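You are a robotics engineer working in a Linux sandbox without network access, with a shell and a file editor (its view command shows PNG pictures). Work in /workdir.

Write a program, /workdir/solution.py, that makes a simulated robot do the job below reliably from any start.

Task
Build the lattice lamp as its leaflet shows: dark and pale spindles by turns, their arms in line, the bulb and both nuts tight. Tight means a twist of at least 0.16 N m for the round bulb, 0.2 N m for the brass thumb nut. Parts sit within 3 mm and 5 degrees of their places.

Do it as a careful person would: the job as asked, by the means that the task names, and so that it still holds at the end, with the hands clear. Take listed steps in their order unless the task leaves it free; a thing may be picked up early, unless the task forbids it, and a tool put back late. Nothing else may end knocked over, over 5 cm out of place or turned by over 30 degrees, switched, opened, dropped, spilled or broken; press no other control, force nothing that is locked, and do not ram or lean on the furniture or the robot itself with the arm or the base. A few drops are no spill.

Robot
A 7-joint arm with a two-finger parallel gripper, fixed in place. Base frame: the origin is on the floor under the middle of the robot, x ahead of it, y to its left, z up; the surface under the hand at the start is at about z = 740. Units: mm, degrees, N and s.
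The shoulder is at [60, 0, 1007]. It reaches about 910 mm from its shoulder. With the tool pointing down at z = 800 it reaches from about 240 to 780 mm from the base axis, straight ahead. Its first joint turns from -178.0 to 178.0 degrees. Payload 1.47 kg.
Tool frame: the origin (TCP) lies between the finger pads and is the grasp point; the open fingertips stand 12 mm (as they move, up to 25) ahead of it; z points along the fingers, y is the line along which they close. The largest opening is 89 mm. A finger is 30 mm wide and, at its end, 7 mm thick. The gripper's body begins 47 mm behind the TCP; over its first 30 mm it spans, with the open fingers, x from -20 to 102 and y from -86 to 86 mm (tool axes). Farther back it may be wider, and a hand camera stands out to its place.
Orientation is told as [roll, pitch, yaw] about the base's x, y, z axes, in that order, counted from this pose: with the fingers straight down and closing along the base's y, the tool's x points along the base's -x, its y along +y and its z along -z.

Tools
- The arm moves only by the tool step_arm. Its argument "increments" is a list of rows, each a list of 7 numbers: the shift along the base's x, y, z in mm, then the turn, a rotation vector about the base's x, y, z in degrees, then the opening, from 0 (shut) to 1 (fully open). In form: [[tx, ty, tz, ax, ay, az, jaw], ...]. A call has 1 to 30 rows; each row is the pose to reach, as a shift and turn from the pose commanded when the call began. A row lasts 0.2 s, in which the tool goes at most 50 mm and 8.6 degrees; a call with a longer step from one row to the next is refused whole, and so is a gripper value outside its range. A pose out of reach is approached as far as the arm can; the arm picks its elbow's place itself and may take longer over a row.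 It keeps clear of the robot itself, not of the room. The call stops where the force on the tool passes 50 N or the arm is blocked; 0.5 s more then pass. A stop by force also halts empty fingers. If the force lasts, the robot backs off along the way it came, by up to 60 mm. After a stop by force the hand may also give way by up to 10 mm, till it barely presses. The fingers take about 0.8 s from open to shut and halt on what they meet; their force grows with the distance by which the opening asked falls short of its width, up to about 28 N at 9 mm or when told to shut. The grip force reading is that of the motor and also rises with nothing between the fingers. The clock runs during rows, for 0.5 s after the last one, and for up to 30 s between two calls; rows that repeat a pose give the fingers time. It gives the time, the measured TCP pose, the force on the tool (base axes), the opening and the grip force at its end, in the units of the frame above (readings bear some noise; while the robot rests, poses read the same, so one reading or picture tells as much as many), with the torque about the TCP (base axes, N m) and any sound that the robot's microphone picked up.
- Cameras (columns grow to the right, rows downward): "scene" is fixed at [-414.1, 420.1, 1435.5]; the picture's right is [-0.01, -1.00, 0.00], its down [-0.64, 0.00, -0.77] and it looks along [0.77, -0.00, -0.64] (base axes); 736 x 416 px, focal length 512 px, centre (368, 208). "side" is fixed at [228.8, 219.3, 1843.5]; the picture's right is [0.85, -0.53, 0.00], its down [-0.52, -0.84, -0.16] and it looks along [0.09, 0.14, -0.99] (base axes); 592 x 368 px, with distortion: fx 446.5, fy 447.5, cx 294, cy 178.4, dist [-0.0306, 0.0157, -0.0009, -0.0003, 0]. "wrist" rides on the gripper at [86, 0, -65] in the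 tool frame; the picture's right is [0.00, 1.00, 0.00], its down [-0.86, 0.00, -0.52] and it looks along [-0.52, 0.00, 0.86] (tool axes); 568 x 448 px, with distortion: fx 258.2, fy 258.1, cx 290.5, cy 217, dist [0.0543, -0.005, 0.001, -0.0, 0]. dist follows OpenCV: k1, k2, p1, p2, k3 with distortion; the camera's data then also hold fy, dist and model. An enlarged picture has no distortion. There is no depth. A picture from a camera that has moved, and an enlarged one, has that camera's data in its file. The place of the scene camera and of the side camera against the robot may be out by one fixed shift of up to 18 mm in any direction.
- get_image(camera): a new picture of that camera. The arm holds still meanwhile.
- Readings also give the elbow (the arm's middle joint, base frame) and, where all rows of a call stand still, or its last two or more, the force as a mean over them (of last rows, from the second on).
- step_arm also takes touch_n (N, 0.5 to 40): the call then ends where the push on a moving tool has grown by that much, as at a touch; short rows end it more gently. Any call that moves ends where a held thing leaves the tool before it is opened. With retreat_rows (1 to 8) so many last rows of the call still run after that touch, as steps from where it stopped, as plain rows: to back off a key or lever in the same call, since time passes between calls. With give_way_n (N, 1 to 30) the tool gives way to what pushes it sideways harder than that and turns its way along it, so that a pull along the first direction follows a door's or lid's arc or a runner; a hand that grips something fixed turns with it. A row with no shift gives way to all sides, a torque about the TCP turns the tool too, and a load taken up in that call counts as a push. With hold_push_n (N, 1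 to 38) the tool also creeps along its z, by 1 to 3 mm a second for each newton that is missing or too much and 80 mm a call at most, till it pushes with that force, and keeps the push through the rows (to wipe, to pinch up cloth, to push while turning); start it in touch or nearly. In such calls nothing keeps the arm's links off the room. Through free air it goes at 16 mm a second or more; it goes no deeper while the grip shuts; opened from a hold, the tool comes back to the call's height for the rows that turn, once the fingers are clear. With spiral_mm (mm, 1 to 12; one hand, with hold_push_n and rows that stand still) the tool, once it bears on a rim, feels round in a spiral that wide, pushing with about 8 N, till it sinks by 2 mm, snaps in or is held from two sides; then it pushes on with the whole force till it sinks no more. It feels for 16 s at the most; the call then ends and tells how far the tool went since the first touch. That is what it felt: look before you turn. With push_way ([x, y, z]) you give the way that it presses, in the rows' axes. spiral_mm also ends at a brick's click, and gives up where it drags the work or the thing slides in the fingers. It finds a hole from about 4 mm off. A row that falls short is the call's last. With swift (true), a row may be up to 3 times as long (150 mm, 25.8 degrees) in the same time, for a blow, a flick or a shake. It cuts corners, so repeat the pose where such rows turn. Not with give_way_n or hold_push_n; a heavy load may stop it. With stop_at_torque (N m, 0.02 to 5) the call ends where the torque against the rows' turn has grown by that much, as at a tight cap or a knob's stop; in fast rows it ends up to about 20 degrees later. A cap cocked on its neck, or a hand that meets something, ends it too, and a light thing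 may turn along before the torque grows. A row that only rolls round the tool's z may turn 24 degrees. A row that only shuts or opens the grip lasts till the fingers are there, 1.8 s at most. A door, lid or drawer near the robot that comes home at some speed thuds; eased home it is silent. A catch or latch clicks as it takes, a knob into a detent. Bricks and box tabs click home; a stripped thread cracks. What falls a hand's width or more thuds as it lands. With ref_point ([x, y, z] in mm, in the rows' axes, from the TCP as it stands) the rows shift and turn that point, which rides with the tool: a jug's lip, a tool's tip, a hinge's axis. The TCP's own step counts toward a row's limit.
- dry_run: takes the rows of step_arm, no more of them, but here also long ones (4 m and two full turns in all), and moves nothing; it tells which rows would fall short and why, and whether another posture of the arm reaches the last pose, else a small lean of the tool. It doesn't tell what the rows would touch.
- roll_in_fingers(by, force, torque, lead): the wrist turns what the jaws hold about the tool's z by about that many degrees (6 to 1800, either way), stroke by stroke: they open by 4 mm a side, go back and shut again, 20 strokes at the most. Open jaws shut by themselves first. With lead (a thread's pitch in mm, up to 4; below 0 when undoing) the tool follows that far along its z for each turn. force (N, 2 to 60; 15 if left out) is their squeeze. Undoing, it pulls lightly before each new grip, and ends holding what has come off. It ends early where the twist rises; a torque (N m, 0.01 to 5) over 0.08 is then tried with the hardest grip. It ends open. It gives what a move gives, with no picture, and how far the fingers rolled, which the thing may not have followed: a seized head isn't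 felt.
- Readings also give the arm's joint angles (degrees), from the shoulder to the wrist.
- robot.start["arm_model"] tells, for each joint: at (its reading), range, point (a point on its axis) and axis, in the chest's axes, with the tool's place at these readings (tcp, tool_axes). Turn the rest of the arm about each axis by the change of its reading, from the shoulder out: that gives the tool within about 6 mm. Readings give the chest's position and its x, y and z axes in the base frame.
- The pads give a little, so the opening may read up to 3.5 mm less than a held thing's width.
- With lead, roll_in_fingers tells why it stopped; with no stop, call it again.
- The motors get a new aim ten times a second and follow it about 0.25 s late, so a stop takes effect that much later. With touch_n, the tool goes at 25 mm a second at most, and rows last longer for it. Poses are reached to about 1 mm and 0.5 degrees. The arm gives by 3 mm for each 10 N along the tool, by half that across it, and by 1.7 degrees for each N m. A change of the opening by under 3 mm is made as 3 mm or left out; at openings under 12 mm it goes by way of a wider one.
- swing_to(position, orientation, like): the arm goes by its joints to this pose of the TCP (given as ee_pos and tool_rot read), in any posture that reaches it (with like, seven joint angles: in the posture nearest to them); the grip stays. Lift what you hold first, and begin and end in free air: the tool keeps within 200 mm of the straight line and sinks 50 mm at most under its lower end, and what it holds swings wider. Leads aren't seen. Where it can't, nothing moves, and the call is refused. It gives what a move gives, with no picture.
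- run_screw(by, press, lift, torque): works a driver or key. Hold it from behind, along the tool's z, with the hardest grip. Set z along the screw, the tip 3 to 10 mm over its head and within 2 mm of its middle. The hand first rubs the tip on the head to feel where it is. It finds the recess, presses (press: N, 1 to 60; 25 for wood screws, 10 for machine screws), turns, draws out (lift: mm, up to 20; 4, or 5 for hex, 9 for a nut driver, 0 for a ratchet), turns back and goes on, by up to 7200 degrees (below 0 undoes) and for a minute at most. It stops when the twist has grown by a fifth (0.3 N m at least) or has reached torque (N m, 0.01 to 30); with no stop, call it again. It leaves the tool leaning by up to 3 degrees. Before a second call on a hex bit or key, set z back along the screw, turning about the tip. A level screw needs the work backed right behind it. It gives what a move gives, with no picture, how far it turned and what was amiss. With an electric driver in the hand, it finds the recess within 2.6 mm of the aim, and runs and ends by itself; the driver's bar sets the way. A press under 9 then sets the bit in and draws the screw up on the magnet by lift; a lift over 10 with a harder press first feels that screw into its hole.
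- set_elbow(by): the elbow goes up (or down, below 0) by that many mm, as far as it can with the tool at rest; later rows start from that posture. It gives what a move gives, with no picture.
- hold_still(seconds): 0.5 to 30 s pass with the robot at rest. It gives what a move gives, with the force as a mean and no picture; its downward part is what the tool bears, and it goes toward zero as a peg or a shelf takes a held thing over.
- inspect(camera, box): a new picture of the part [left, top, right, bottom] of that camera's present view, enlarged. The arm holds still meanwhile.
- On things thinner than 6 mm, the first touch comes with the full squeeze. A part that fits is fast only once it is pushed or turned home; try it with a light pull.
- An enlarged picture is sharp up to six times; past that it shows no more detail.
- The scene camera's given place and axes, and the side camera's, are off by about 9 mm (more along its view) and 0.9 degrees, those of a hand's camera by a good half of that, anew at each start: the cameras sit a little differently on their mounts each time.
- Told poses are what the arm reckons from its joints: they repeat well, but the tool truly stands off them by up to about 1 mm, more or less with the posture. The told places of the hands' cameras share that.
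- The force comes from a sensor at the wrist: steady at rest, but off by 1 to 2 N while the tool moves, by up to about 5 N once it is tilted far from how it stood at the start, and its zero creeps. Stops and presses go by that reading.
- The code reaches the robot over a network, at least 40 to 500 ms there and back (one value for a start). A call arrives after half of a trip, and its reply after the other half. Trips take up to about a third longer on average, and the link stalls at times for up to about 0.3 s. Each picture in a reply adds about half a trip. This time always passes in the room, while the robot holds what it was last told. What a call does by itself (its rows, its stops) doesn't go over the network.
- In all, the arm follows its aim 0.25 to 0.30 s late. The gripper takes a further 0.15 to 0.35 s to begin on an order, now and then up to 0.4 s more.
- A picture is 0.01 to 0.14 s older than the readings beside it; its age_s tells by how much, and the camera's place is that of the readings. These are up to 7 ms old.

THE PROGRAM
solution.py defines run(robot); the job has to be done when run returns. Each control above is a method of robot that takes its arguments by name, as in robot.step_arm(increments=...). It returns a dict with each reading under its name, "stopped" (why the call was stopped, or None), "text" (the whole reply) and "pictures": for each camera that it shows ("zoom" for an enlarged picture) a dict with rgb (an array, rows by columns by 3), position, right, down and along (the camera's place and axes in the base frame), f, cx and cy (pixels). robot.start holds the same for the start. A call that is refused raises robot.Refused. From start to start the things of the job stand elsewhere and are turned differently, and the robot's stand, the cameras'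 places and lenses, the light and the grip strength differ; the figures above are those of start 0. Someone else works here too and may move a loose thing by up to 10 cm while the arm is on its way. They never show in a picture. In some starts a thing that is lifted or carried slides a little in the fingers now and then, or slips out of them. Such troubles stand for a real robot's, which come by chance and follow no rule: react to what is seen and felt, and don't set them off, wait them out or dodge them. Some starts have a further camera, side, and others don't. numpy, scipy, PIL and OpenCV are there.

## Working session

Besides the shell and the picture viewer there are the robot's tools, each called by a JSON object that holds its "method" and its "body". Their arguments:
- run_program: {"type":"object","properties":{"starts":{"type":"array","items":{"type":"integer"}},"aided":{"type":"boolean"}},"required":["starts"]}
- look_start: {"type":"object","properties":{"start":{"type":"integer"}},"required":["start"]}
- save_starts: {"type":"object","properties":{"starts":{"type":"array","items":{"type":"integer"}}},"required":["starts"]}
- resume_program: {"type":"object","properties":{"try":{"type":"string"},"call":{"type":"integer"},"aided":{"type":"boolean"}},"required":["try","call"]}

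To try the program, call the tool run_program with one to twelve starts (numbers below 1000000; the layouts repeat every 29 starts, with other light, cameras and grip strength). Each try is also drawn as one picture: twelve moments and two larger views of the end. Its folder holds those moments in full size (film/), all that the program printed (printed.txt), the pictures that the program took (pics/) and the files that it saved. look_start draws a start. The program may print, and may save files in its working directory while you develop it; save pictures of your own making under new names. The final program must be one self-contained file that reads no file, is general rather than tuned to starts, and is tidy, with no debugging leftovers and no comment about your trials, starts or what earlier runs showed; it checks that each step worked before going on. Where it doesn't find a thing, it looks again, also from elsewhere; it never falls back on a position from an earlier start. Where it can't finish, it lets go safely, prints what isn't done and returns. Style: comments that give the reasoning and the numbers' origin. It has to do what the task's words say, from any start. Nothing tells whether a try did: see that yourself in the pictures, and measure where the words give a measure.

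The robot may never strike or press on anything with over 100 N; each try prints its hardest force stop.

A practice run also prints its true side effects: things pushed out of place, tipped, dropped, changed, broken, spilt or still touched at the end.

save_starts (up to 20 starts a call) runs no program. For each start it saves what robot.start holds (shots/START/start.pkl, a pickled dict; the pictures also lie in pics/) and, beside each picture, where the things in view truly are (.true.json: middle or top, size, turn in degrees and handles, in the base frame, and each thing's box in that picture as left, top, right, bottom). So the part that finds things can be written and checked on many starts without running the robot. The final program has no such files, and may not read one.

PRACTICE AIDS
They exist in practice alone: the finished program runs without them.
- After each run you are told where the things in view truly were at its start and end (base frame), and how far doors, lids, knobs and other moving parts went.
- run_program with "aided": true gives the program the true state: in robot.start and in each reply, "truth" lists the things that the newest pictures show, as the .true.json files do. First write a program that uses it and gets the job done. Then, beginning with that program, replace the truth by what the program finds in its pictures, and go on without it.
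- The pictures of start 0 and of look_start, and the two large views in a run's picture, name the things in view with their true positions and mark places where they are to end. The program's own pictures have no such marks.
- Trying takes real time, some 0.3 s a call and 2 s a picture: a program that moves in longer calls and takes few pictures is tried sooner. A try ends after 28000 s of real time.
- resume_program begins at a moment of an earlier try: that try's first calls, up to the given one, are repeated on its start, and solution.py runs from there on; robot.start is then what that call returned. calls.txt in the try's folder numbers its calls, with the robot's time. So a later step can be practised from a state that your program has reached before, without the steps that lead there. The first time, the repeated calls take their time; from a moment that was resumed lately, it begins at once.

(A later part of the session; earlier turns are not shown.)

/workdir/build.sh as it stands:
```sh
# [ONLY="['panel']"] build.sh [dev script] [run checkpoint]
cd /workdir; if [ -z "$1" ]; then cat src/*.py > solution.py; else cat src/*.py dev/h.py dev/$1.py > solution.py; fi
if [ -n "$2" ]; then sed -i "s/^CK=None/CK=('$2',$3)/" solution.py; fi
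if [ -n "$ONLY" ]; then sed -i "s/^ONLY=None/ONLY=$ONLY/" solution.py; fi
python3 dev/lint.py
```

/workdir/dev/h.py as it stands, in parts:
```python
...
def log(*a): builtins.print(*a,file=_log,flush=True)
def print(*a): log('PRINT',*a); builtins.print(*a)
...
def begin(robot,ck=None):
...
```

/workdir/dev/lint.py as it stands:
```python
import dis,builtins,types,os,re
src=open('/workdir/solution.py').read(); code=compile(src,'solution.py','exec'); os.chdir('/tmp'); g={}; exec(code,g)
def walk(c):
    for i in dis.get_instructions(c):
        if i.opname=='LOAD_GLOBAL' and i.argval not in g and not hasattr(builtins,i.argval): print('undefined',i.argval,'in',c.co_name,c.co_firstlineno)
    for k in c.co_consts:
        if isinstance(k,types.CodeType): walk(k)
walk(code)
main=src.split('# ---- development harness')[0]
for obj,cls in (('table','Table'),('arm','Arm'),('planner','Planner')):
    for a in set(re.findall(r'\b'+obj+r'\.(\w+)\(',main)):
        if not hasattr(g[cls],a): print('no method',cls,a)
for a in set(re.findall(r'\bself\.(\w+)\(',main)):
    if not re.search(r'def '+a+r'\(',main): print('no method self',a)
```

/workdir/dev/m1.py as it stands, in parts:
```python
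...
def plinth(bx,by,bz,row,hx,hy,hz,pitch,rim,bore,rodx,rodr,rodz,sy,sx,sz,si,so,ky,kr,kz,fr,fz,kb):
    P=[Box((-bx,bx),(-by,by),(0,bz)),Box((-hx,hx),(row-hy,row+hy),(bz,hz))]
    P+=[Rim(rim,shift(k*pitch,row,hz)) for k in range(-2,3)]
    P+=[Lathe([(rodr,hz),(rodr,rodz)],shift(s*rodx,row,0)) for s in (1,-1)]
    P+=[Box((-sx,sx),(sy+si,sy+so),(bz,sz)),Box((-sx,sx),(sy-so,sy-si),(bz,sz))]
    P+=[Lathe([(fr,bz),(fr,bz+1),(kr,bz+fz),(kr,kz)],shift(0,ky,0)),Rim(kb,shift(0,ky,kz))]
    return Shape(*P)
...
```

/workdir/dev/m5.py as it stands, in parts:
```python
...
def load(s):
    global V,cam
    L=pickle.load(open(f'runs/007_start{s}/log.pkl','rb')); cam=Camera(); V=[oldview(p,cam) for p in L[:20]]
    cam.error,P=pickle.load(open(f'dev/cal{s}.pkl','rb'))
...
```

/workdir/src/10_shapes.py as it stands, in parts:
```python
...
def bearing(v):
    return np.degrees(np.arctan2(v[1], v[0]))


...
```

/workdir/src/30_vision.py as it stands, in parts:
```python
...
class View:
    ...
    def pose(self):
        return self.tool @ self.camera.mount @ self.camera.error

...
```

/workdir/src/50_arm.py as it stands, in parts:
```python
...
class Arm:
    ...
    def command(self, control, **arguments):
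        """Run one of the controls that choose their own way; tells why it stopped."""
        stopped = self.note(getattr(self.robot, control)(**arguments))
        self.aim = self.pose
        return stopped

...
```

```bash
cd /workdir; sed -n 1,100p src/20_models.py
```

```text
# ---------------------------------------------------------------------------
# The kit and the hand, as measured in enlarged pictures.  A thing's origin is the middle of
# its foot, with z up as it stands and x along its length.
# ---------------------------------------------------------------------------
TABLE = 740.
ROW, PITCH, ROD_X, ROD_TOP = -42.5, 36., 103., 210.     # the lattice, in the plinth's frame
BAR_TOP, POST_LENGTH, TENON = 42., 62., 9.
SLOT_Y, SLOT_FLOOR, SLOT_TOP, STAND_FLOOR = -14.5, 24., 40.6, 12.
SOCKET_Y, SOCKET_TOP, HOLDER_FLOOR, BULB_WAIST = 40., 72.5, 5.4, 56.6
RACK_HOLES, PEGS = (-96, -48, 0, 48, 96), (-87, -29, 29, 87)


def mirrored(half, middle):
    return [(r, middle - z) for r, z in half[::-1]] + [(r, middle + z) for r, z in half]


def block(length, width, low, high, colour, x=0., y=0.):
    return Box((x - length / 2, x + length / 2), (y - width / 2, y + width / 2), (low, high), colour=colour)


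def spindle(colour):
    half = [(6.65, 7.6), (4.8, 11.2), (7.6, 16.35), (8.1, 19.25), (6.25, 22.6), (4.1, 26.3), (8.4, 27.8), (8.4, 31),
            (4.95, 31), (4.95, 38.2), (3.75, 40)]
    arm = [(3.75, 8.75), (3.3, 11.1), (4.9, 13.7), (4.9, 15), (2.9, 17.4)]
    return Shape(Lathe(mirrored(half, 40), colour=colour), block(17.5, 17.5, 32.4, 47.6, colour),
                 *[Lathe(arm, shift(z=40) @ turn('y', side), colour) for side in (90, -90)])


def rail(height, *more):
    return Shape(block(240, 28, 0, height, 'dark'), *[Rim(5.4, shift(x, 0, height)) for x in (ROD_X, -ROD_X)], *more)


SHAPES = {
    'plinth': Shape(
        block(269, 144.4, 0, 22, 'dark'), block(240, 28, 22, BAR_TOP, 'dark', y=ROW),
        *[block(196.4, 3.7, 22, SLOT_TOP, 'dark', y=SLOT_Y + side) for side in (5.1, -5.1)],
        *[Rim(5.5, shift(k * PITCH, ROW, BAR_TOP)) for k in range(-2, 3)],
        *[Lathe([(3.8, BAR_TOP), (3.8, ROD_TOP - 2), (2.7, ROD_TOP)], shift(x, ROW), 'brass') for x in (ROD_X, -ROD_X)],
        Lathe([(19.9, 22), (19.9, 24), (12.9, 30), (12.9, SOCKET_TOP)], shift(0, SOCKET_Y), 'brass'),
        Rim(8.6, shift(0, SOCKET_Y, SOCKET_TOP))),
    'dark spindle': spindle('dark'),
    'pale spindle': spindle('pale'),
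    'post': Shape(
        Lathe(mirrored([(11.95, 1), (11.25, 3.1), (9.5, 5.05), (10.55, 8.5), (11.6, 13), (10.3, 17.45), (9, 20.95),
                        (11.9, 24), (11.9, 31)], 31), colour='dark'),
        Rim(5.5, shift(z=62)), Rim(5.5, turn('x', 180))),
    'nut': Shape(Lathe([(11.6, 0), (13, 1.5), (13, 13.6), (3, 24.7)], colour='brass')),
    'middle rail': rail(20, *[Rim(6, shift(k * PITCH, 0, 20)) for k in range(-2, 3)]),
    'top rail': rail(16, *[block(length, 10.3, low, high, 'pale', x=24 * k) for k in range(-2, 3)
                           for length, low, high in ((22, 16, 22.6), (14, 22.6, 29), (5, 29, 35))]),
    'bulb': Shape(Lathe([(2.8, 0), (5.3, 2), (6.1, 4), (6.8, 4), (6.8, 19), (8.25, 19), (13.6, 33), (21.1, 45.2),
                         (22.8, BULB_WAIST), (18.9, 68.4), (8.3, 76.8)], colour='white')),
    'panel': Shape(block(179.6, 3, 0, 149.5, 'amber')),
    'stand': Shape(block(200, 60, 0, STAND_FLOOR, 'beech'), *[block(200, 7, STAND_FLOOR, 34, 'beech', y=y) for y in (7, -7)]),
    'holder': Shape(block(70, 60, 0, 21, 'beech'), Rim(7.4, shift(z=21))),
    'rack': Shape(block(250, 60, 0, 20, 'beech'), *[Rim(5.5, shift(x, 0, 20)) for x in RACK_HOLES]),
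    'pegs': Shape(block(230, 59, 0, 12, 'beech'), *[Lathe([(3, 12), (3, 30)], shift(x), 'beech') for x in PEGS]),
    'leaflet': Shape(Box((-210, 210), (0, 3), (0, 297), turn('x', -28), 'white')),
}
PARTS = {'top rail': 1, 'middle rail': 1, 'panel': 1, 'bulb': 1, 'nut': 2, 'post': 4, 'dark spindle': 5, 'pale spindle': 5}
KIT = {'leaflet': 1, 'rack': 2, 'pegs': 1, 'holder': 1, **PARTS}


def fingertip(opening):
    """How far the tips stand ahead of the TCP: they swing on 55 mm links."""
    return np.sqrt(55. ** 2 - (opening / 2 - 9.) ** 2) - 30.


def finger_boxes(opening, grown=0.):
    """Blade, its backing, its hinge and the slanting outer link of both fingers."""
    face, tip = opening / 2, fingertip(opening)
    sizes = [(16, 0, 7, 0, 41), (9, 7, 14, 9, 41), (15, 4, 19, 39, 72), (9, 19, 28, 46, 75),
             (9, 28, 39, 53, 85), (9, 39, 44, 57 + opening / 9, 90), (9, 44, 56 - opening / 8, 58 + opening / 4, 90)]
    return [Box((-x - grown, x + grown), sorted((side * (face + inner - grown / 2), side * (face + outer + grown))),
                (tip - back - grown, tip - front + grown))
            for x, inner, outer, front, back in sizes for side in (1, -1)]


def finger_outline(opening):
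    """The straight stretches of the fingers' outline, as (x, out from the pad, back from the tip)."""
    ends = [((17.15, 6.65, 3), (17.15, 6.65, 11)), ((15.3, 2.5, .85), (15.3, 6.5, .85)),
            ((-13.95, 0, 5), (-13.95, 0, 35)), ((-11, 0, 1), (11, 0, 1)), ((7.5, 10.5, 10.35), (7.5, 13, 10.35))]
    return Lines([[(x, side * (opening / 2 + y), fingertip(opening) - z) for x, y, z in pair]
                  for pair in ends for side in (1, -1)])


HAND_BODY = [
    Box((-25, 31), (-52, 52), (-84, -47)), Box((-32, 35), (-51, 51), (-120, -84)),
    Box((-38, 38), (-54, 50), (-185, -120)), Box((-58, -30), (-18, 18), (-121, -81)),
    Box((-14, 14), (-15, 15), (-33, -5), shift(86, 0, -65) @ turn('y', -31)),       # the camera
    Box((-75, -10), (-7, 7), (-30, -14), shift(86, 0, -65) @ turn('y', -31)),       # its stalk
]


@functools.lru_cache(None)
def finger_screen(opening):
    """What of the hand may hide things from its camera."""
    return Shape(*finger_boxes(opening, 1.2), HAND_BODY[0])
```

```bash
cd /workdir; cat > dev/ty2.py <<'E'
# turns of spindles on the lamp: from the last picture that showed it unturned to the first that showed it turned
import sys,glob,pickle,re,numpy as np
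for run in sys.argv[1:]:
    last={}; cks=[(int(m[1]),m[2]) for m in re.finditer(r'CHECKPOINT (\d+) (.*?) t ',open(run+'/log.txt').read())]
    ph=lambda n:([c for k,c in cks if k<n] or [''])[-1].replace('BUILD ','')
    for n in sorted(int(re.findall(r'\d+',f.split('/')[-1])[0]) for f in glob.glob(f'{run}/v/*.pkl')):
        d=pickle.load(open(f'{run}/v/{n}.pkl','rb')); T=d['truth'] or []
        if not d['things']: continue
        P=d['things'][0][1]; py=np.degrees(np.arctan2(P[1,0],P[0,0]))
        for q in T:
            if 'spindle' in q['name']:
                c=(np.array(q['centre'])-P[:3,3])@P[:3,:3]
                if abs(c[1]+42.5)<4 and abs(c[0])<80 and min(abs(c[2]-73),abs(c[2]-155))<4:
                    key=(int(c[2]>100),int(round(c[0]/36))); y=round((q['yaw']-py+90)%180-90)
                    if key in last and abs(last[key][0]-y)>2: print(run[5:],key,last[key][0],'->',y,last[key][1],ph(last[key][1]),'..',n,ph(n))
                    if key not in last or abs(last[key][0]-y)>2: last[key]=(y,n)
                    else: last[key]=(last[key][0],n)
E
python3 dev/ty2.py runs/02[2-4]_* runs/029_* runs/030_start[67] runs/031_* 2>&1 | cut -c1-130; awk '/CHECKPOINT 579/{p=1} /CHECKPOINT 612/{p=0} p' runs/031_start11/log.txt | tail -22 | cut -c1-260
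```

```text
022_start2 (1, -2) 0 -> -5 726 right nut .. 744 right nut
Traceback (most recent call last):
  File "/workdir/dev/ty2.py", line 4, in <module>
    last={}; cks=[(int(m[1]),m[2]) for m in re.finditer(r'CHECKPOINT (\d+) (.*?) t ',open(run+'/log.txt').read())]
                                                                                     ~~~~^^^^^^^^^^^^^^^^
FileNotFoundError: [Errno 2] No such file or directory: 'runs/023_start14/log.txt'
  #598 1x[-0,0.6,0.4,0,0,-0.1,0] -> [386,335.2,989.6] F[0.7,1,-0.7] T[-0.16,0.09,-0.03] w25.7  
  #599 3x[0,0,-10.7,-0,0,-0,0]{'touch_n': 8.0} -> [386.6,335,979.5] F[0.8,1,-0.1] T[-0.16,0.1,-0.03] w25.7  
  #600 5x[0,0,-6,-0,-0,-0,0]{'touch_n': 9.0} -> [386.1,334.6,976.2] F[0.5,0.7,0.4] T[-0.18,0.14,-0.02] w25.7  stopped in row 4: TOUCH; the commanded pose now lies on the row's line,as far along as the tool got
lowered [0.2, -0.5, 1.4] calls 3
  #601 roll_in_fingers{'by': 360,'force': 15,'torque': 0.27999999999999997,'lead': 1.25} -> [385.5,335.4,974.9] F[0.4,0.9,0] T[-0.15,0.02,-0.04] w39.4  
    TEXT fingers rolled: 360.0 | strokes: 3
  #602 roll_in_fingers{'by': 360,'force': 15,'torque': 0.27999999999999997,'lead': 1.25} -> [386.2,334.8,973.5] F[0.9,1.2,0.2] T[-0.2,0.12,-0.03] w39.4  
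    TEXT fingers rolled: 360.0 | strokes: 3
  #603 roll_in_fingers{'by': 360,'force': 15,'torque': 0.27999999999999997,'lead': 1.25} -> [386.6,334.8,971.6] F[0.7,1.1,0.3] T[-0.18,0.08,-0.03] w39.4  
    TEXT fingers rolled: 360.0 | strokes: 3
  #604 roll_in_fingers{'by': 360,'force': 15,'torque': 0.27999999999999997,'lead': 1.25} -> [386.1,334.9,970.2] F[0.5,1.2,0.4] T[-0.19,0.05,-0.02] w39.4  
    TEXT fingers rolled: 360.0 | strokes: 3
  #605 roll_in_fingers{'by': 360,'force': 15,'torque': 0.27999999999999997,'lead': 1.25} -> [386,334.7,968.1] F[0.6,1.2,0.1] T[-0.2,0.08,-0.02] w38.6  
    TEXT fingers rolled: 360.0 | strokes: 3
  #606 roll_in_fingers{'by': 360,'force': 15,'torque': 0.27999999999999997,'lead': 1.25} -> [386.2,334.5,967.2] F[0.6,1.3,0.2] T[-0.22,0.07,-0.02] w39.4  
    TEXT fingers rolled: 360.0 | strokes: 3
  #607 roll_in_fingers{'by': 360,'force': 15,'torque': 0.27999999999999997,'lead': 1.25} -> [385.8,335,967.1] F[0.6,1.1,-0.1] T[-0.19,0.07,-0.02] w39.4  the twist at the wrist rose to the torque asked for
    TEXT fingers rolled: 30.0 | strokes: 2 | stopped: the twist at the wrist rose to the torque asked for
  #608 1x[0,0,0,0,0,0,0.4] -> [385.9,335,967.1] F[0.4,1.2,-0.1] T[-0.2,0.04,-0.02] w36.3  
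  #609 3x[0,0,15,0,0,0,0.4] -> [385.7,334.8,981.3] F[0.7,1,0.2] T[-0.17,0.09,-0.03] w36.3  
  #610 3x[0,0,35,0,0,0,0.4] -> [385.2,334.7,1016.3] F[0.8,1.1,0.2] T[-0.18,0.1,-0.02] w36.3  
judge 612 left nut True 0.97/343 [0.8, -0.7, 0.6, 0.0, 0.0, 0.0] 
```

```bash
cd /workdir; python3 dev/ty2.py $(for d in runs/022_* runs/024_* runs/029_* runs/030_start[67] runs/031_*; do [ -f $d/log.txt ] && echo $d; done) 2>&1 | cut -c1-130; awk '/CHECKPOINT 612/{p=1} /#648/{p=0} p' runs/031_start11/log.txt | tail -32 | cut -c1-200 | grep -v "TEXT fingers rolled: 360"; grep -h "refit plinth" runs/031_start12/log.txt | tr '\n' ' ' | sed 's/refit plinth//g; s/, 0.0, -0.0//g; s/, -0.0, 0.0//g;s/, 0.0, 0.0//g;s/, -0.0, -0.0//g' | cut -c1-900
```

```text
022_start2 (1, -2) 0 -> -5 726 right nut .. 744 right nut
024_start2 (1, -2) -5 -> -1 759  .. 770 
029_start19 (1, 1) 0 -> 3 624 top rail .. 635 top rail
029_start19 (1, 1) 3 -> -6 653 left nut .. 677 left nut
029_start19 (0, 2) 0 -> -7 653 left nut .. 677 left nut
029_start19 (1, 2) 0 -> 4 653 left nut .. 677 left nut
029_start19 (1, 1) -6 -> -1 726 right nut .. 749 right nut
029_start19 (0, 2) -7 -> -4 726 right nut .. 749 right nut
029_start19 (1, 2) 4 -> 0 726 right nut .. 749 right nut
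029_start19 (0, 2) -4 -> -1 760 right nut .. 780 right nut
031_start11 (0, 2) 0 -> 26 597 left nut .. 612 left nut
031_start11 (0, 2) 26 -> 18 696 right nut .. 717 right nut
031_start11 (0, 2) 18 -> 7 730 right nut .. 751 panel
  #625 3x[0,0,30,0,0,0,0] -> [501.7,51.5,816.6] F[0.5,1.2,-0.5] T[-0.19,0.06,-0.03] w25.4  
take 621 0.95/728 [-0.2, 0.2, -0.6, -0.1, 0.0, -0.0]  w 25.4
  #626 5x[-0.1,-0.2,172.2,-0,0,0,0] -> [501.5,51.1,989.3] F[0.6,1.1,-0.3] T[-0.17,0.08,-0.03] w25.4  
  #627 4x[19.5,128.4,0,0.1,-0.1,-4,0] -> [521.6,181,989.3] F[0.6,1.3,-0.5] T[-0.2,0.08,-0.02] w25.4  
  #628 1x[0,0,0,-0,-0,-0,0] -> [521.2,180.5,988.8] F[0.7,1.1,-0.7] T[-0.19,0.1,-0.03] w25.4  
in hand 630 0.88/193 0.88/193 0.88/195 0.89/196 0.88/193 [0.0, 0.0, 0.0, 0.0, 0.0, -0.0]  
refit plinth 0.67/161 [-0.1, 0.7, 0.0, 0.0, -0.0, -0.1]
  #631 1x[-0.3,0.4,0.1,0.1,0.1,-0.2,0] -> [521.4,180.4,988.7] F[0.8,1.1,-0.4] T[-0.19,0.1,-0.03] w25.4  
  #632 3x[0,0,-10.1,0,-0,0,0]{'touch_n': 8.0} -> [521,180.5,979.1] F[0.5,1,-0.3] T[-0.18,0.07,-0.02] w25.4  
  #633 5x[0,0,-6,0,-0,0,0]{'touch_n': 9.0} -> [520.9,180.2,975.9] F[-1.2,0.2,5.3] T[-0.21,0.2,-0.01] w25.4  
lowered [-0.2, -0.4, 1.2] calls 3
  #634 roll_in_fingers{'by': 360,'force': 15,'torque': 0.27999999999999997,'lead': 1.25} -> [521.2,180,975] F[0.5,0.7,0.1] T[-0.12,0.07,-0.02] w38.2  
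  #635 roll_in_fingers{'by': 360,'force': 15,'torque': 0.27999999999999997,'lead': 1.25} -> [521.6,179.5,974.1] F[0.5,1,0.5] T[-0.17,0.07,-0.02] w38.2  
  #636 roll_in_fingers{'by': 360,'force': 15,'torque': 0.27999999999999997,'lead': 1.25} -> [520.7,180.1,972.9] F[0.6,1.1,0.8] T[-0.18,0.08,-0.02] w38.2  
  #637 roll_in_fingers{'by': 360,'force': 15,'torque': 0.27999999999999997,'lead': 1.25} -> [521.7,179,972.1] F[0.5,1.4,0.3] T[-0.24,0.05,-0.02] w38.2  
  #638 roll_in_fingers{'by': 360,'force': 15,'torque': 0.27999999999999997,'lead': 1.25} -> [521.1,179.6,970.8] F[0.6,1.1,0.3] T[-0.18,0.07,-0.01] w38.2  
  #639 roll_in_fingers{'by': 360,'force': 15,'torque': 0.27999999999999997,'lead': 1.25} -> [520.7,179.3,969.8] F[0.4,1.8,0.3] T[-0.27,0.05,-0.03] w38.2  
  #640 roll_in_fingers{'by': 360,'force': 15,'torque': 0.27999999999999997,'lead': 1.25} -> [520.7,180.4,969.8] F[0.3,1.3,0.4] T[-0.21,0.04,-0.01] w38.2  
  #641 roll_in_fingers{'by': 360,'force': 15,'torque': 0.27999999999999997,'lead': 1.25} -> [521.3,179.5,969.7] F[0.8,1.6,0.5] T[-0.25,0.11,-0.02] w39.8  the twist at the wrist rose to the torque aske
    TEXT fingers rolled: 127.0 | strokes: 3 | stopped: the twist at the wrist rose to the torque asked for
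  #642 1x[0,0,0,0,0,0,0.4] -> [521.3,179.5,969.7] F[0.9,1.5,0.6] T[-0.25,0.11,-0.01] w35.5  
  #643 3x[0,0,15,0,0,0,0.4] -> [521.3,179.3,985.2] F[0.6,1.3,0.6] T[-0.19,0.08,-0.02] w35.5  
  #644 3x[0,0,35,0,0,0,0.4] -> [521.4,179.1,1019.7] F[0.6,1.7,0.4] T[-0.25,0.07,-0.02] w35.5  
judge 646 right nut True 0.99/333 [0.2, -0.0, 1.0, -0.0, 0.0, 0.0] 
  #647 2x[0.1,-0.2,60.4,0,0,0,0.4] -> [521.7,179.1,1079.4] F[0.7,1.5,-0.1] T[-0.25,0.08,-0.02] w35.5  
 0.75/263 [0.5, -0.4, -0.2, 0.1]  0.86/35 [-0.3, 0.4, 0.1, 0.0]  0.88/18 [-0.2, 0.5]  0.73/187 [-0.1, -0.5, -0.2, -0.0]  0.74/186 [0.2, -0.1, -0.2, -0.0]  0.82/184 [-0.1, 0.2, -0.0, -0.1]  0.79/157 [-0.0, -0.4, -0.1, -0.1]  0.82/162 [0.3, 0.2, -0.1, 0.0]  0.87/137 [-0.4, 0.4]  0.78/37 [0.4, 0.1]  0.72/2205 [-0.0, -0.2, -0.0, 0.1]  0.75/264 [-0.2, 0.1, -0.1, 0.0]  0.68/2687 [0.0, -0.2, 0.2, -0.1]  0.78/117 [-0.6, 0.2, -0.0, 0.0]  0.89/8 [0.6, -0.5]  0.76/254 [-1.2, 1.4, -0.0, 0.2]  0.71/366 [-0.6, -0.9, 0.0, 0.1] 
```

```bash
cd /workdir; python3 - <<'E'
import re,glob
for f in sorted(glob.glob('runs/02[2-9]_*/log.txt')+glob.glob('runs/03*/log.txt')):
    t=open(f).read()
    for m in re.finditer(r'CHECKPOINT \d+ BUILD (left nut|right nut)(.*?)(?=CHECKPOINT|\Z)',t,re.S):
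        R=re.findall(r"roll_in_fingers.*?-> \[(.*?)\] F\[(.*?)\]",m[2]); L=re.findall(r'fingers rolled: ([\d.]+)',m[2])
        if R:
            P=[[float(x) for x in r[0].split(',')] for r in R]; F=[[float(x) for x in r[1].split(',')] for r in R]
            print(f[5:-8],m[1][:1],' '.join(f'{p[2]-969.35:.1f}' for p in P),'| turns %.1f'%(sum(map(float,L))/360),'xy %.1f'%max(((p[0]-P[0][0])**2+(p[1]-P[0][1])**2)**.5 for p in P),'Fz',max(x[2] for x in F))
E
```

```text
022_start1 l 6.2 4.6 2.9 1.9 0.5 -1.0 -1.2 -1.1 | turns 7.0 xy 1.4 Fz 0.9
022_start1 r 7.9 6.8 5.8 4.6 4.2 3.2 3.6 | turns 6.8 xy 1.0 Fz 0.8
022_start10 l 6.2 5.2 4.4 2.5 0.8 0.2 | turns 5.9 xy 1.0 Fz 0.0
022_start10 r 7.1 5.8 4.5 3.6 1.9 0.2 0.0 | turns 6.7 xy 0.8 Fz -0.2
022_start14 l 6.4 5.2 4.9 4.0 2.8 1.1 1.1 | turns 6.2 xy 1.7 Fz -0.3
022_start14 r 6.4 5.4 3.1 2.2 1.4 0.2 0.4 | turns 6.0 xy 1.4 Fz -0.4
022_start2 l 6.9 5.9 4.0 3.1 1.8 0.4 0.4 | turns 6.0 xy 0.6 Fz 0.7
022_start2 r 5.8 4.8 3.2 1.9 0.9 -0.5 0.0 | turns 6.1 xy 0.6 Fz 1.0
029_start0 l 6.9 5.4 4.4 3.9 2.9 1.5 1.6 | turns 6.1 xy 1.0 Fz 0.7
029_start0 r 5.9 5.1 3.6 2.4 1.5 0.4 0.5 | turns 6.0 xy 0.7 Fz 0.6
029_start19 l 6.9 5.4 4.0 2.4 0.6 -0.2 -0.4 | turns 6.0 xy 1.1 Fz 0.4
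029_start19 r 5.9 5.4 4.2 2.9 1.9 0.4 -0.1 | turns 6.1 xy 1.3 Fz 0.4
029_start4 l 5.5 4.4 3.2 2.0 0.2 -0.5 -0.6 | turns 6.1 xy 1.0 Fz 0.5
029_start4 r 7.1 5.9 3.9 2.6 2.0 0.4 0.5 | turns 6.1 xy 0.5 Fz 0.5
030_start6 l 5.2 3.8 2.0 1.2 0.4 -1.2 -1.4 | turns 6.1 xy 0.4 Fz 1.2
030_start6 r 6.1 5.0 4.1 2.6 1.2 0.1 0.1 | turns 6.0 xy 1.0 Fz 1.0
030_start7 l 6.5 4.9 4.0 2.1 0.6 -0.9 -1.0 | turns 6.1 xy 0.6 Fz 0.6
030_start7 r 5.1 4.2 2.5 1.5 0.5 -0.6 -0.6 | turns 6.1 xy 0.5 Fz 0.1
031_start11 l 5.5 4.1 2.2 0.9 -1.2 -2.1 -2.2 | turns 6.1 xy 1.3 Fz 0.4
031_start11 r 5.6 4.8 3.5 2.8 1.4 0.4 0.4 0.4 | turns 7.4 xy 1.1 Fz 0.8
031_start12 l 6.6 5.6 4.2 2.9 1.6 1.1 1.2 | turns 6.1 xy 1.6 Fz 0.1
031_start12 r 6.6 5.4 4.5 3.4 2.2 0.5 0.6 | turns 6.0 xy 1.3 Fz -0.2
031_start5 l 5.2 4.8 3.4 2.9 2.2 1.1 | turns 5.9 xy 0.7 Fz 0.6
031_start5 r 7.1 5.2 4.1 3.4 2.9 2.0 1.9 | turns 6.1 xy 0.7 Fz 0.6
031_start9 l 5.6 4.9 3.9 2.5 1.5 0.4 0.4 | turns 6.0 xy 0.5 Fz 0.5
031_start9 r 5.9 5.4 4.2 2.9 1.2 0.6 0.9 | turns 6.0 xy 0.8 Fz 0.7
```

```bash
cd /workdir; cat > dev/x14.py <<'E'
CK=None
def yaws(w):
    r=w.robot.get_image(camera='scene'); P=w.table.plinth.pose; out={}
    for q in r['truth']:
        c=(np.array(q['centre'])-P[:3,3])@P[:3,:3] if 'centre' in q else None
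        if 'spindle' in q['name']: out[int(c[2]>100),int(round(c[0]/36))]=round((q['yaw']-bearing(P[:3,0])+90)%180-90)
    return [out.get((l,k)) for l in (0,1) for k in range(-2,3)]
def run(robot):
    w=begin(robot,CK); a=w.arm
    print(yaws(w))
    for k in range(9):
        st=a.command('roll_in_fingers', by=360, force=15, torque=.28, lead=1.25)
        print(k,a.pose[2,3],a.reply['time'],yaws(w),st)
        if st: break
    robot.hold_still(seconds=10); print(yaws(w))
E
bash build.sh x14 031_start11 579; grep -n "roll_in" runs/031_start11/calls.txt | sed -n 4,6p | cut -c1-150
```

```text
601:601 1014.0 s roll_in_fingers
602:602 1042.9 s roll_in_fingers
603:603 1071.2 s roll_in_fingers
```

{"method": "resume_program", "body": {"try": "031_start11", "call": 600, "aided": true}}

```text
start 11: the program ran to its end; ended at 1182 s after 17 calls; force stops 0; side effects: none; picture: runs/032_start11/film.png
truly, at the start (base frame, mm): weighted lamp plinth middle [486.0, 285.0, 845.0], turned -49.0 degrees; dark spindle middle [311.0, 665.0, 780.0], turned 157.0 degrees; dark spindle middle [295.0, 575.0, 791.0], turned -45.0 degrees; dark spindle middle [418.0, 599.0, 780.0], turned -137.0 degrees; dark spindle middle [421.0, 544.0, 780.0], turned -69.0 degrees; dark spindle middle [486.0, 445.0, 780.0], turned 115.0 degrees; pale spindle middle [599.0, 107.0, 791.0], turned -39.0 degrees; pale spindle middle [636.0, 77.0, 791.0], turned -39.0 degrees; pale spindle middle [673.0, 46.0, 791.0], turned -39.0 degrees; pale spindle middle [710.0, 16.0, 791.0], turned -39.0 degrees; pale spindle middle [852.0, 1.0, 780.0], turned 134.0 degrees; bored post middle [318.0, 463.0, 771.0], turned -43.0 degrees; bored post middle [241.0, 688.0, 771.0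], turned 177.0 degrees; bored post middle [308.0, 152.0, 771.0], turned -4.0 degrees; bored post middle [239.0, 267.0, 771.0], turned 35.0 degrees; middle rail middle [220.0, 369.0, 750.0], turned -44.0 degrees
truly, at the end (base frame, mm): weighted lamp plinth middle [486.0, 285.0, 845.0], turned -49.0 degrees; dark spindle middle [430.0, 285.0, 895.0], turned 131.0 degrees; dark spindle middle [501.0, 203.0, 813.0], turned -23.0 degrees; dark spindle middle [477.0, 230.0, 895.0], turned -50.0 degrees; dark spindle middle [407.0, 312.0, 813.0], turned -49.0 degrees; dark spindle middle [454.0, 257.0, 813.0], turned 131.0 degrees; pale spindle middle [478.0, 230.0, 813.0], turned 131.0 degrees; pale spindle middle [430.0, 285.0, 813.0], turned 131.0 degrees; pale spindle middle [407.0, 312.0, 895.0], turned -49.0 degrees; pale spindle middle [501.0, 204.0, 895.0], turned -49.0 degrees; pale spindle middle [454.0, 258.0, 895.0], turned 131.0 degrees; bored post middle [522.0, 180.0, 813.0], turned 13.0 degrees; bored post middle [522.0, 180.0, 895.0], turned 173.0 degrees; bored post middle [386.0, 335.0, 813.0], turned 10.0 degrees; bored post middle [386.0, 335.0, 895.0], turned 32.0 degrees; middle rail middle [454.0, 258.0, 854.0], turned -49.0 degrees
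[0, -1, 0, 0, 26, 0, 0, 0, -1, 0]
0 975.0 1014.1 [0, -1, 0, 0, 26, 0, 0, 0, -1, 0] None
1 973.8 1042.8 [0, -1, 0, 0, 26, 0, 0, 0, -1, 0] None
2 972.7 1071.9 [0, 0, 0, 0, 26, 0, 0, 0, -1, 0] None
3 970.8 1099.7 [0, 0, 0, 0, 26, 0, 0, 0, -1, 0] None
4 968.5 1127.8 [0, 0, 0, 0, 26, 0, 0, 0, -1, 0] None
5 967.2 1156.6 [0, 0, 0, 0, 26, 0, 0, 0, -1, 0] None
6 967.4 1171.5 [0, 0, 0, 0, 26, 0, 0, 0, -1, 0] the twist at the wrist rose to the torque asked for
[0, 0, 0, 0, 26, 0, 0, 0, -1, 0]
```

```bash
cd /workdir && wc -l src/*.py && cat build.sh && ls runs | tail -20
```

```text
   230 src/10_shapes.py
   100 src/20_models.py
   307 src/30_vision.py
   344 src/40_search.py
   112 src/45_grips.py
   176 src/50_arm.py
   188 src/60_plan.py
   345 src/70_work.py
   371 src/80_build.py
  2173 total
# [ONLY="['panel']"] build.sh [dev script] [run checkpoint]
cd /workdir; if [ -z "$1" ]; then cat src/*.py > solution.py; else cat src/*.py dev/h.py dev/$1.py > solution.py; fi
if [ -n "$2" ]; then sed -i "s/^CK=None/CK=('$2',$3)/" solution.py; fi
if [ -n "$ONLY" ]; then sed -i "s/^ONLY=None/ONLY=$ONLY/" solution.py; fi
python3 dev/lint.py
026_start2
027_start2
027_start3
027_start5
028_start2
028_start6
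028_start7
029_start0
029_start19
029_start4
029_start8
030_start3
030_start5
030_start6
030_start7
031_start11
031_start12
031_start5
031_start9
032_start11
```

```bash
cd /workdir && cat src/60_plan.py
```

```text
# ---------------------------------------------------------------------------
# Choosing grips and ways.
# ---------------------------------------------------------------------------
class Hitch(Exception):
    """A step did not go as expected, at the hand or else at the given spot."""

    def __init__(self, text, spot=None):
        super().__init__(text)
        self.spot = spot


REGRASP = 4.    # the cost of standing a part up and taking it anew
Plan = collections.namedtuple('Plan', 'cost thing grip source goal base final')


class Planner:
    """Rates tool poses by the arm's reach and the hand's room."""

    def __init__(self, arm, table):
        self.arm, self.table = arm, table
        self.failures = collections.Counter()       # added costs of the grips that went wrong on a thing

    def costs(self, relief, tools, gap, rise):
        """For tool poses that are come to from so far above."""
        cost = np.maximum(self.arm.strain(tools), self.arm.strain(shift(z=rise) @ tools))
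        fingers, body = hand_points(round(gap) - 2)
        wrist, forearm = self.arm.posture(tools)[:2]
        ball = np.vstack([circle(70., -20., 25.)[0], circle(45., -60., 25.)[0]])
        at_wrist = np.tile(np.eye(4), (len(tools), 1, 1))
        at_wrist[:, :3, 3] = wrist
        for poses, points, weight in ((tools, fingers, .5), (tools, body, 1.5), (at_wrist, ball, 1.5)):
            open_ = np.isfinite(cost)
            cost[open_] += weight * relief.crowding(poses[open_], points)
        return cost

    def turning(self, tools):
        """Of poses that are much alike, the one with the least turn from the hand's present pose wins."""
        return .06 * (3 - (tools[..., :3, :3] * self.arm.pose[:3, :3]).sum(axis=(-1, -2)))

    def rate(self, relief, kind, pose, options, rise, skews=(0.,)):
        """For each grip its least cost on a part at this pose, and the part's pose as the grip would have it.

        That is one of its symmetric poses, or one that is a little skew: the pads square a loose part."""
        holds = np.array([[grip.tool @ shift(z=fingertip(grip.width)) @ turn('x', skew) @ shift(z=-fingertip(grip.width))
                           for skew in skews] for grip in options])
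        tools = ((pose @ symmetries(kind))[:, None] @ holds[:, None]).reshape(len(options), -1, 4, 4)
        cost = self.costs(relief, tools.reshape(-1, 4, 4), max(grip.gap for grip in options), rise)
        cost = cost.reshape(len(options), -1) + np.where(tools[..., 2, 2] < -.2, 0., np.inf)
        cost += .5 * (np.degrees(np.arccos(np.clip(-tools[..., 2, 2], -1, 1))) / 50.) ** 2
        cost += self.turning(tools) + np.resize(np.abs(skews) / 2., cost.shape[1])
        return cost.min(axis=1), np.array([T[k] @ inverse(grip.tool) for T, k, grip in zip(tools, cost.argmin(axis=1), options)])

    def easiest(self, tools, gap):
        """The index of the best one among these poses of the empty hand."""
        cost = self.costs(Relief(self.table.things), np.array(tools), gap, 0.) + self.turning(np.array(tools))
        if not np.isfinite(cost.min()):
            raise Hitch('the hand has no room')
        return cost.argmin()

    def has_room(self, thing, tool, gap):
        relief = Relief(self.table.others(thing))
        return all(relief.room([tool], points)[0] > 0 for points in hand_points(round(gap) - 4))

    def stations(self, thing, relief, bare=False):
        """Places where a part can be stood up and taken anew, each with a cost, its base and a list of poses."""
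        table, holes = self.table, []
        if 'spindle' in thing.kind:
            holes = [(rack, apply(rack.pose, [x, 0, 20 - TENON])) for rack in table.all('rack') for x in RACK_HOLES]
        elif thing.kind == 'bulb':
            holes = [(holder, apply(holder.pose, [0, 0, HOLDER_FLOOR])) for holder in table.all('holder')]
        elif thing.kind == 'panel' and not bare:
            return [(0., stand, [stand.pose @ shift(z=STAND_FLOOR)]) for stand in table.all('stand')]
        holes = [(base, p) for base, p in holes if not bare
                 and all(other.shape.distance(apply(inverse(other.pose), p + 18 * UP)) > 12 for other in table.others(thing, base))]
        spots = grid(700., 35.) + [*self.arm.shoulder[:2], TABLE]
        spots = spots[table.on_top(spots) > thing.shape.radius + 40]
        ring = np.vstack([circle(r, 9., 12.)[0] for r in spaced(0., min(thing.shape.solids[0].half[0], 25.) + 25, 12.)])
        spots = [(None, p) for p in spots[relief.room([shift(*p) for p in spots], ring) >= 15]]

        def handy(place):
            return (abs(np.linalg.norm((place[1] - self.arm.shoulder)[:2]) - 470)
                    + .3 * np.linalg.norm(place[1] - thing.centre))

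        def fitting(base, p):
            if thing.kind == 'bulb' and not base:
                return [shift(*p) @ attitude for attitude in resting('bulb')[1][::2]]
            turns = range(0, 180, 15) if len(symmetries(thing.kind)) < 24 else (0,)
            poses = np.array([shift(*p) @ turn('z', yaw) for yaw in turns])
            if thing.shape.radius > 100:
                poses = poses[relief.room(shift(z=9.) @ poses, thing.shape.skin) >= 15]
            return list(poses)

        # On the bare table a spindle stands on a tenon 7 mm across and the bulb only lies, so holes go first.
        found = []
        for extra, places in ((0., holes), (4. * thing.kind.endswith(('spindle', 'bulb')), spots)):
            stations = ((extra, base, fitting(base, p)) for base, p in sorted(places, key=handy))
            found += itertools.islice((station for station in stations if station[2]), 3)
        return found

    def plan(self, thing, goal, base, rise, begun=None):
        """The best way to get the thing to the goal: at once, or else first to a station.

        A grip that is begun is kept against what one step of margin can cost."""
        relief = Relief(self.table.others(thing))
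        options = grips(thing.kind)
        own = np.array([grip.cost + self.failures[thing, grip] - 2.5 * (grip is begun) for grip in options])
        take, sources = self.rate(relief, thing.kind, thing.pose, options, 50., (0., 5., -5.))
        put, goals = np.full(len(options), np.inf), np.zeros_like(sources)
        final = np.flatnonzero([grip.final for grip in options])
        put[final], goals[final] = self.rate(relief, thing.kind, goal, [options[k] for k in final], rise)
        k = (own + take + put).argmin()
        best = Plan((own + take + put)[k], thing, options[k], sources[k], goals[k], base, True)
        first, second = (np.argsort(own + cost)[:count] for cost, count in ((take, 10), (put, 4)))
        least = REGRASP + (own + take).min() + (own + put).min()
        for extra, station, poses in self.stations(thing, relief, thing.kind == 'panel') if least < best.cost else ():
            for pose in poses if least + extra < best.cost else ():
                via, places = self.rate(relief, thing.kind, pose, [options[k] for k in np.r_[first, second]], 50.)
                down, on = (own + take)[first] + via[:len(first)], (own + put)[second] + via[len(first):]
                cost, k = REGRASP + extra + down.min() + on.min(), first[down.argmin()]
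                if cost < best.cost:
                    best = Plan(cost, thing, options[k], sources[k], places[down.argmin()], station, False)
        return best

    def aside(self, thing, grip, bare):
        """The best way to stand the held part down, if wished on the bare table."""
        relief, plans = Relief(self.table.others(thing)), []
        for extra, station, poses in self.stations(thing, relief, bare):
            for pose in poses:
                cost, goal = self.rate(relief, thing.kind, pose, [grip], 50.)
                plans.append(Plan(extra + cost[0], thing, grip, None, goal[0], station, False))
        return min(plans, key=lambda plan: plan.cost, default=None)

    def footing(self, panel, holds):
        """A pose on the bare table in which the panel can be held by each of these grips."""
        relief = Relief(self.table.others(panel))
        poses = np.array([pose @ flip for _, _, station in self.stations(panel, relief, True)
                          for pose in station for flip in symmetries('panel')])
        cost = sum(self.costs(relief, poses @ grip.tool, grip.gap, 50.) for grip in holds)
        return poses[(cost + self.turning(poses @ holds[0].tool)).argmin()]

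    def vantages(self, spot, distance, count):
        """Tool poses from which the camera looks down at a spot on a slant, from sides far apart."""
        sides = np.arange(0., 360., 15.)
        eyes = [shift(*spot) @ turn('z', side) @ turn('y', slant) @ shift(z=distance) @ turn('x', 180.) @ turn('z', roll)
                for side in sides for slant in (45., 35.) for roll in range(0, 360, 30)]
        tools = np.array(eyes) @ inverse(self.arm.camera.mount)
        cost = self.costs(Relief(self.table.things), tools, FULL_OPENING, 0.) + 2 * (1 + tools[:, 2, 2])
        cost, tools = cost.reshape(len(sides), -1), tools.reshape(len(sides), -1, 4, 4)
        chosen, least = [], cost.min(axis=1)
        while len(chosen) < count and np.isfinite(least.min()):
            chosen.append(least.argmin())
            apart = np.abs(wrap(sides - sides[chosen[-1]]))
            least = least + np.where(apart < 20, np.inf, 60. / np.maximum(apart, 1.))
        outward = bearing(spot - self.arm.shoulder)
        return [tools[k, cost[k].argmin()] for k in sorted(chosen, key=lambda k: (sides[k] - outward) % 360)]

    def within_reach(self, poses):
        """The poses, drawn toward the first joint where they are too far out."""
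        poses = np.array(poses)
        for _ in range(80):
            far = self.arm.posture(poses)[2] > SPAN
            poses[far, :2, 3] -= 3. * unit(poses[far, :2, 3] - self.arm.shoulder[:2])
        return list(poses)

    def way(self, target, held=None):
        """Legs from here to the target: up, round the first joint and down, as low as is safe."""
        arm, relief = self.arm, Relief(self.table.others(held))
        points = np.vstack(hand_points(round(arm.opening)))
        if held:
            points = np.vstack([points, thinned(apply(inverse(arm.pose) @ held.pose, held.shape.skin), 4.)])
        # A longer way passes over any small part that may have been moved into it.
        far = np.linalg.norm((target - arm.pose)[:2, 3]) > 60.
        floor = far * (TABLE + 100. - min((points @ T[2, :3]).min() for T in (arm.pose, target)))
        ways, level = [], max(arm.pose[2, 3], target[2, 3], floor)
        direct = [None] if min(arm.pose[2, 3], target[2, 3]) > floor else []
        for height in direct + list(np.arange(level, max(level + 1, TABLE + 440.), 20.)):
            a, b = (T if height is None else shift(z=height - T[2, 3]) @ T for T in (arm.pose, target))
            legs = [self.within_reach(leg) for leg in (arm.line(arm.pose, a), arm.arc(a, b), arm.line(b, target))]
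            legs[-1][-1] = target
            poses = [arm.pose] + sum(legs, [])
            fine = [T for p, q in zip(poses, poses[1:]) for T in arm.line(p, q, 11.)]
            cost = np.minimum(relief.crowding(fine, points), 50.).sum()
            ways.append((cost + .01 * ((height or level - 20.) - level), legs))
            if cost < .1:
                break
        return min(ways, key=lambda way: way[0])[1]
```

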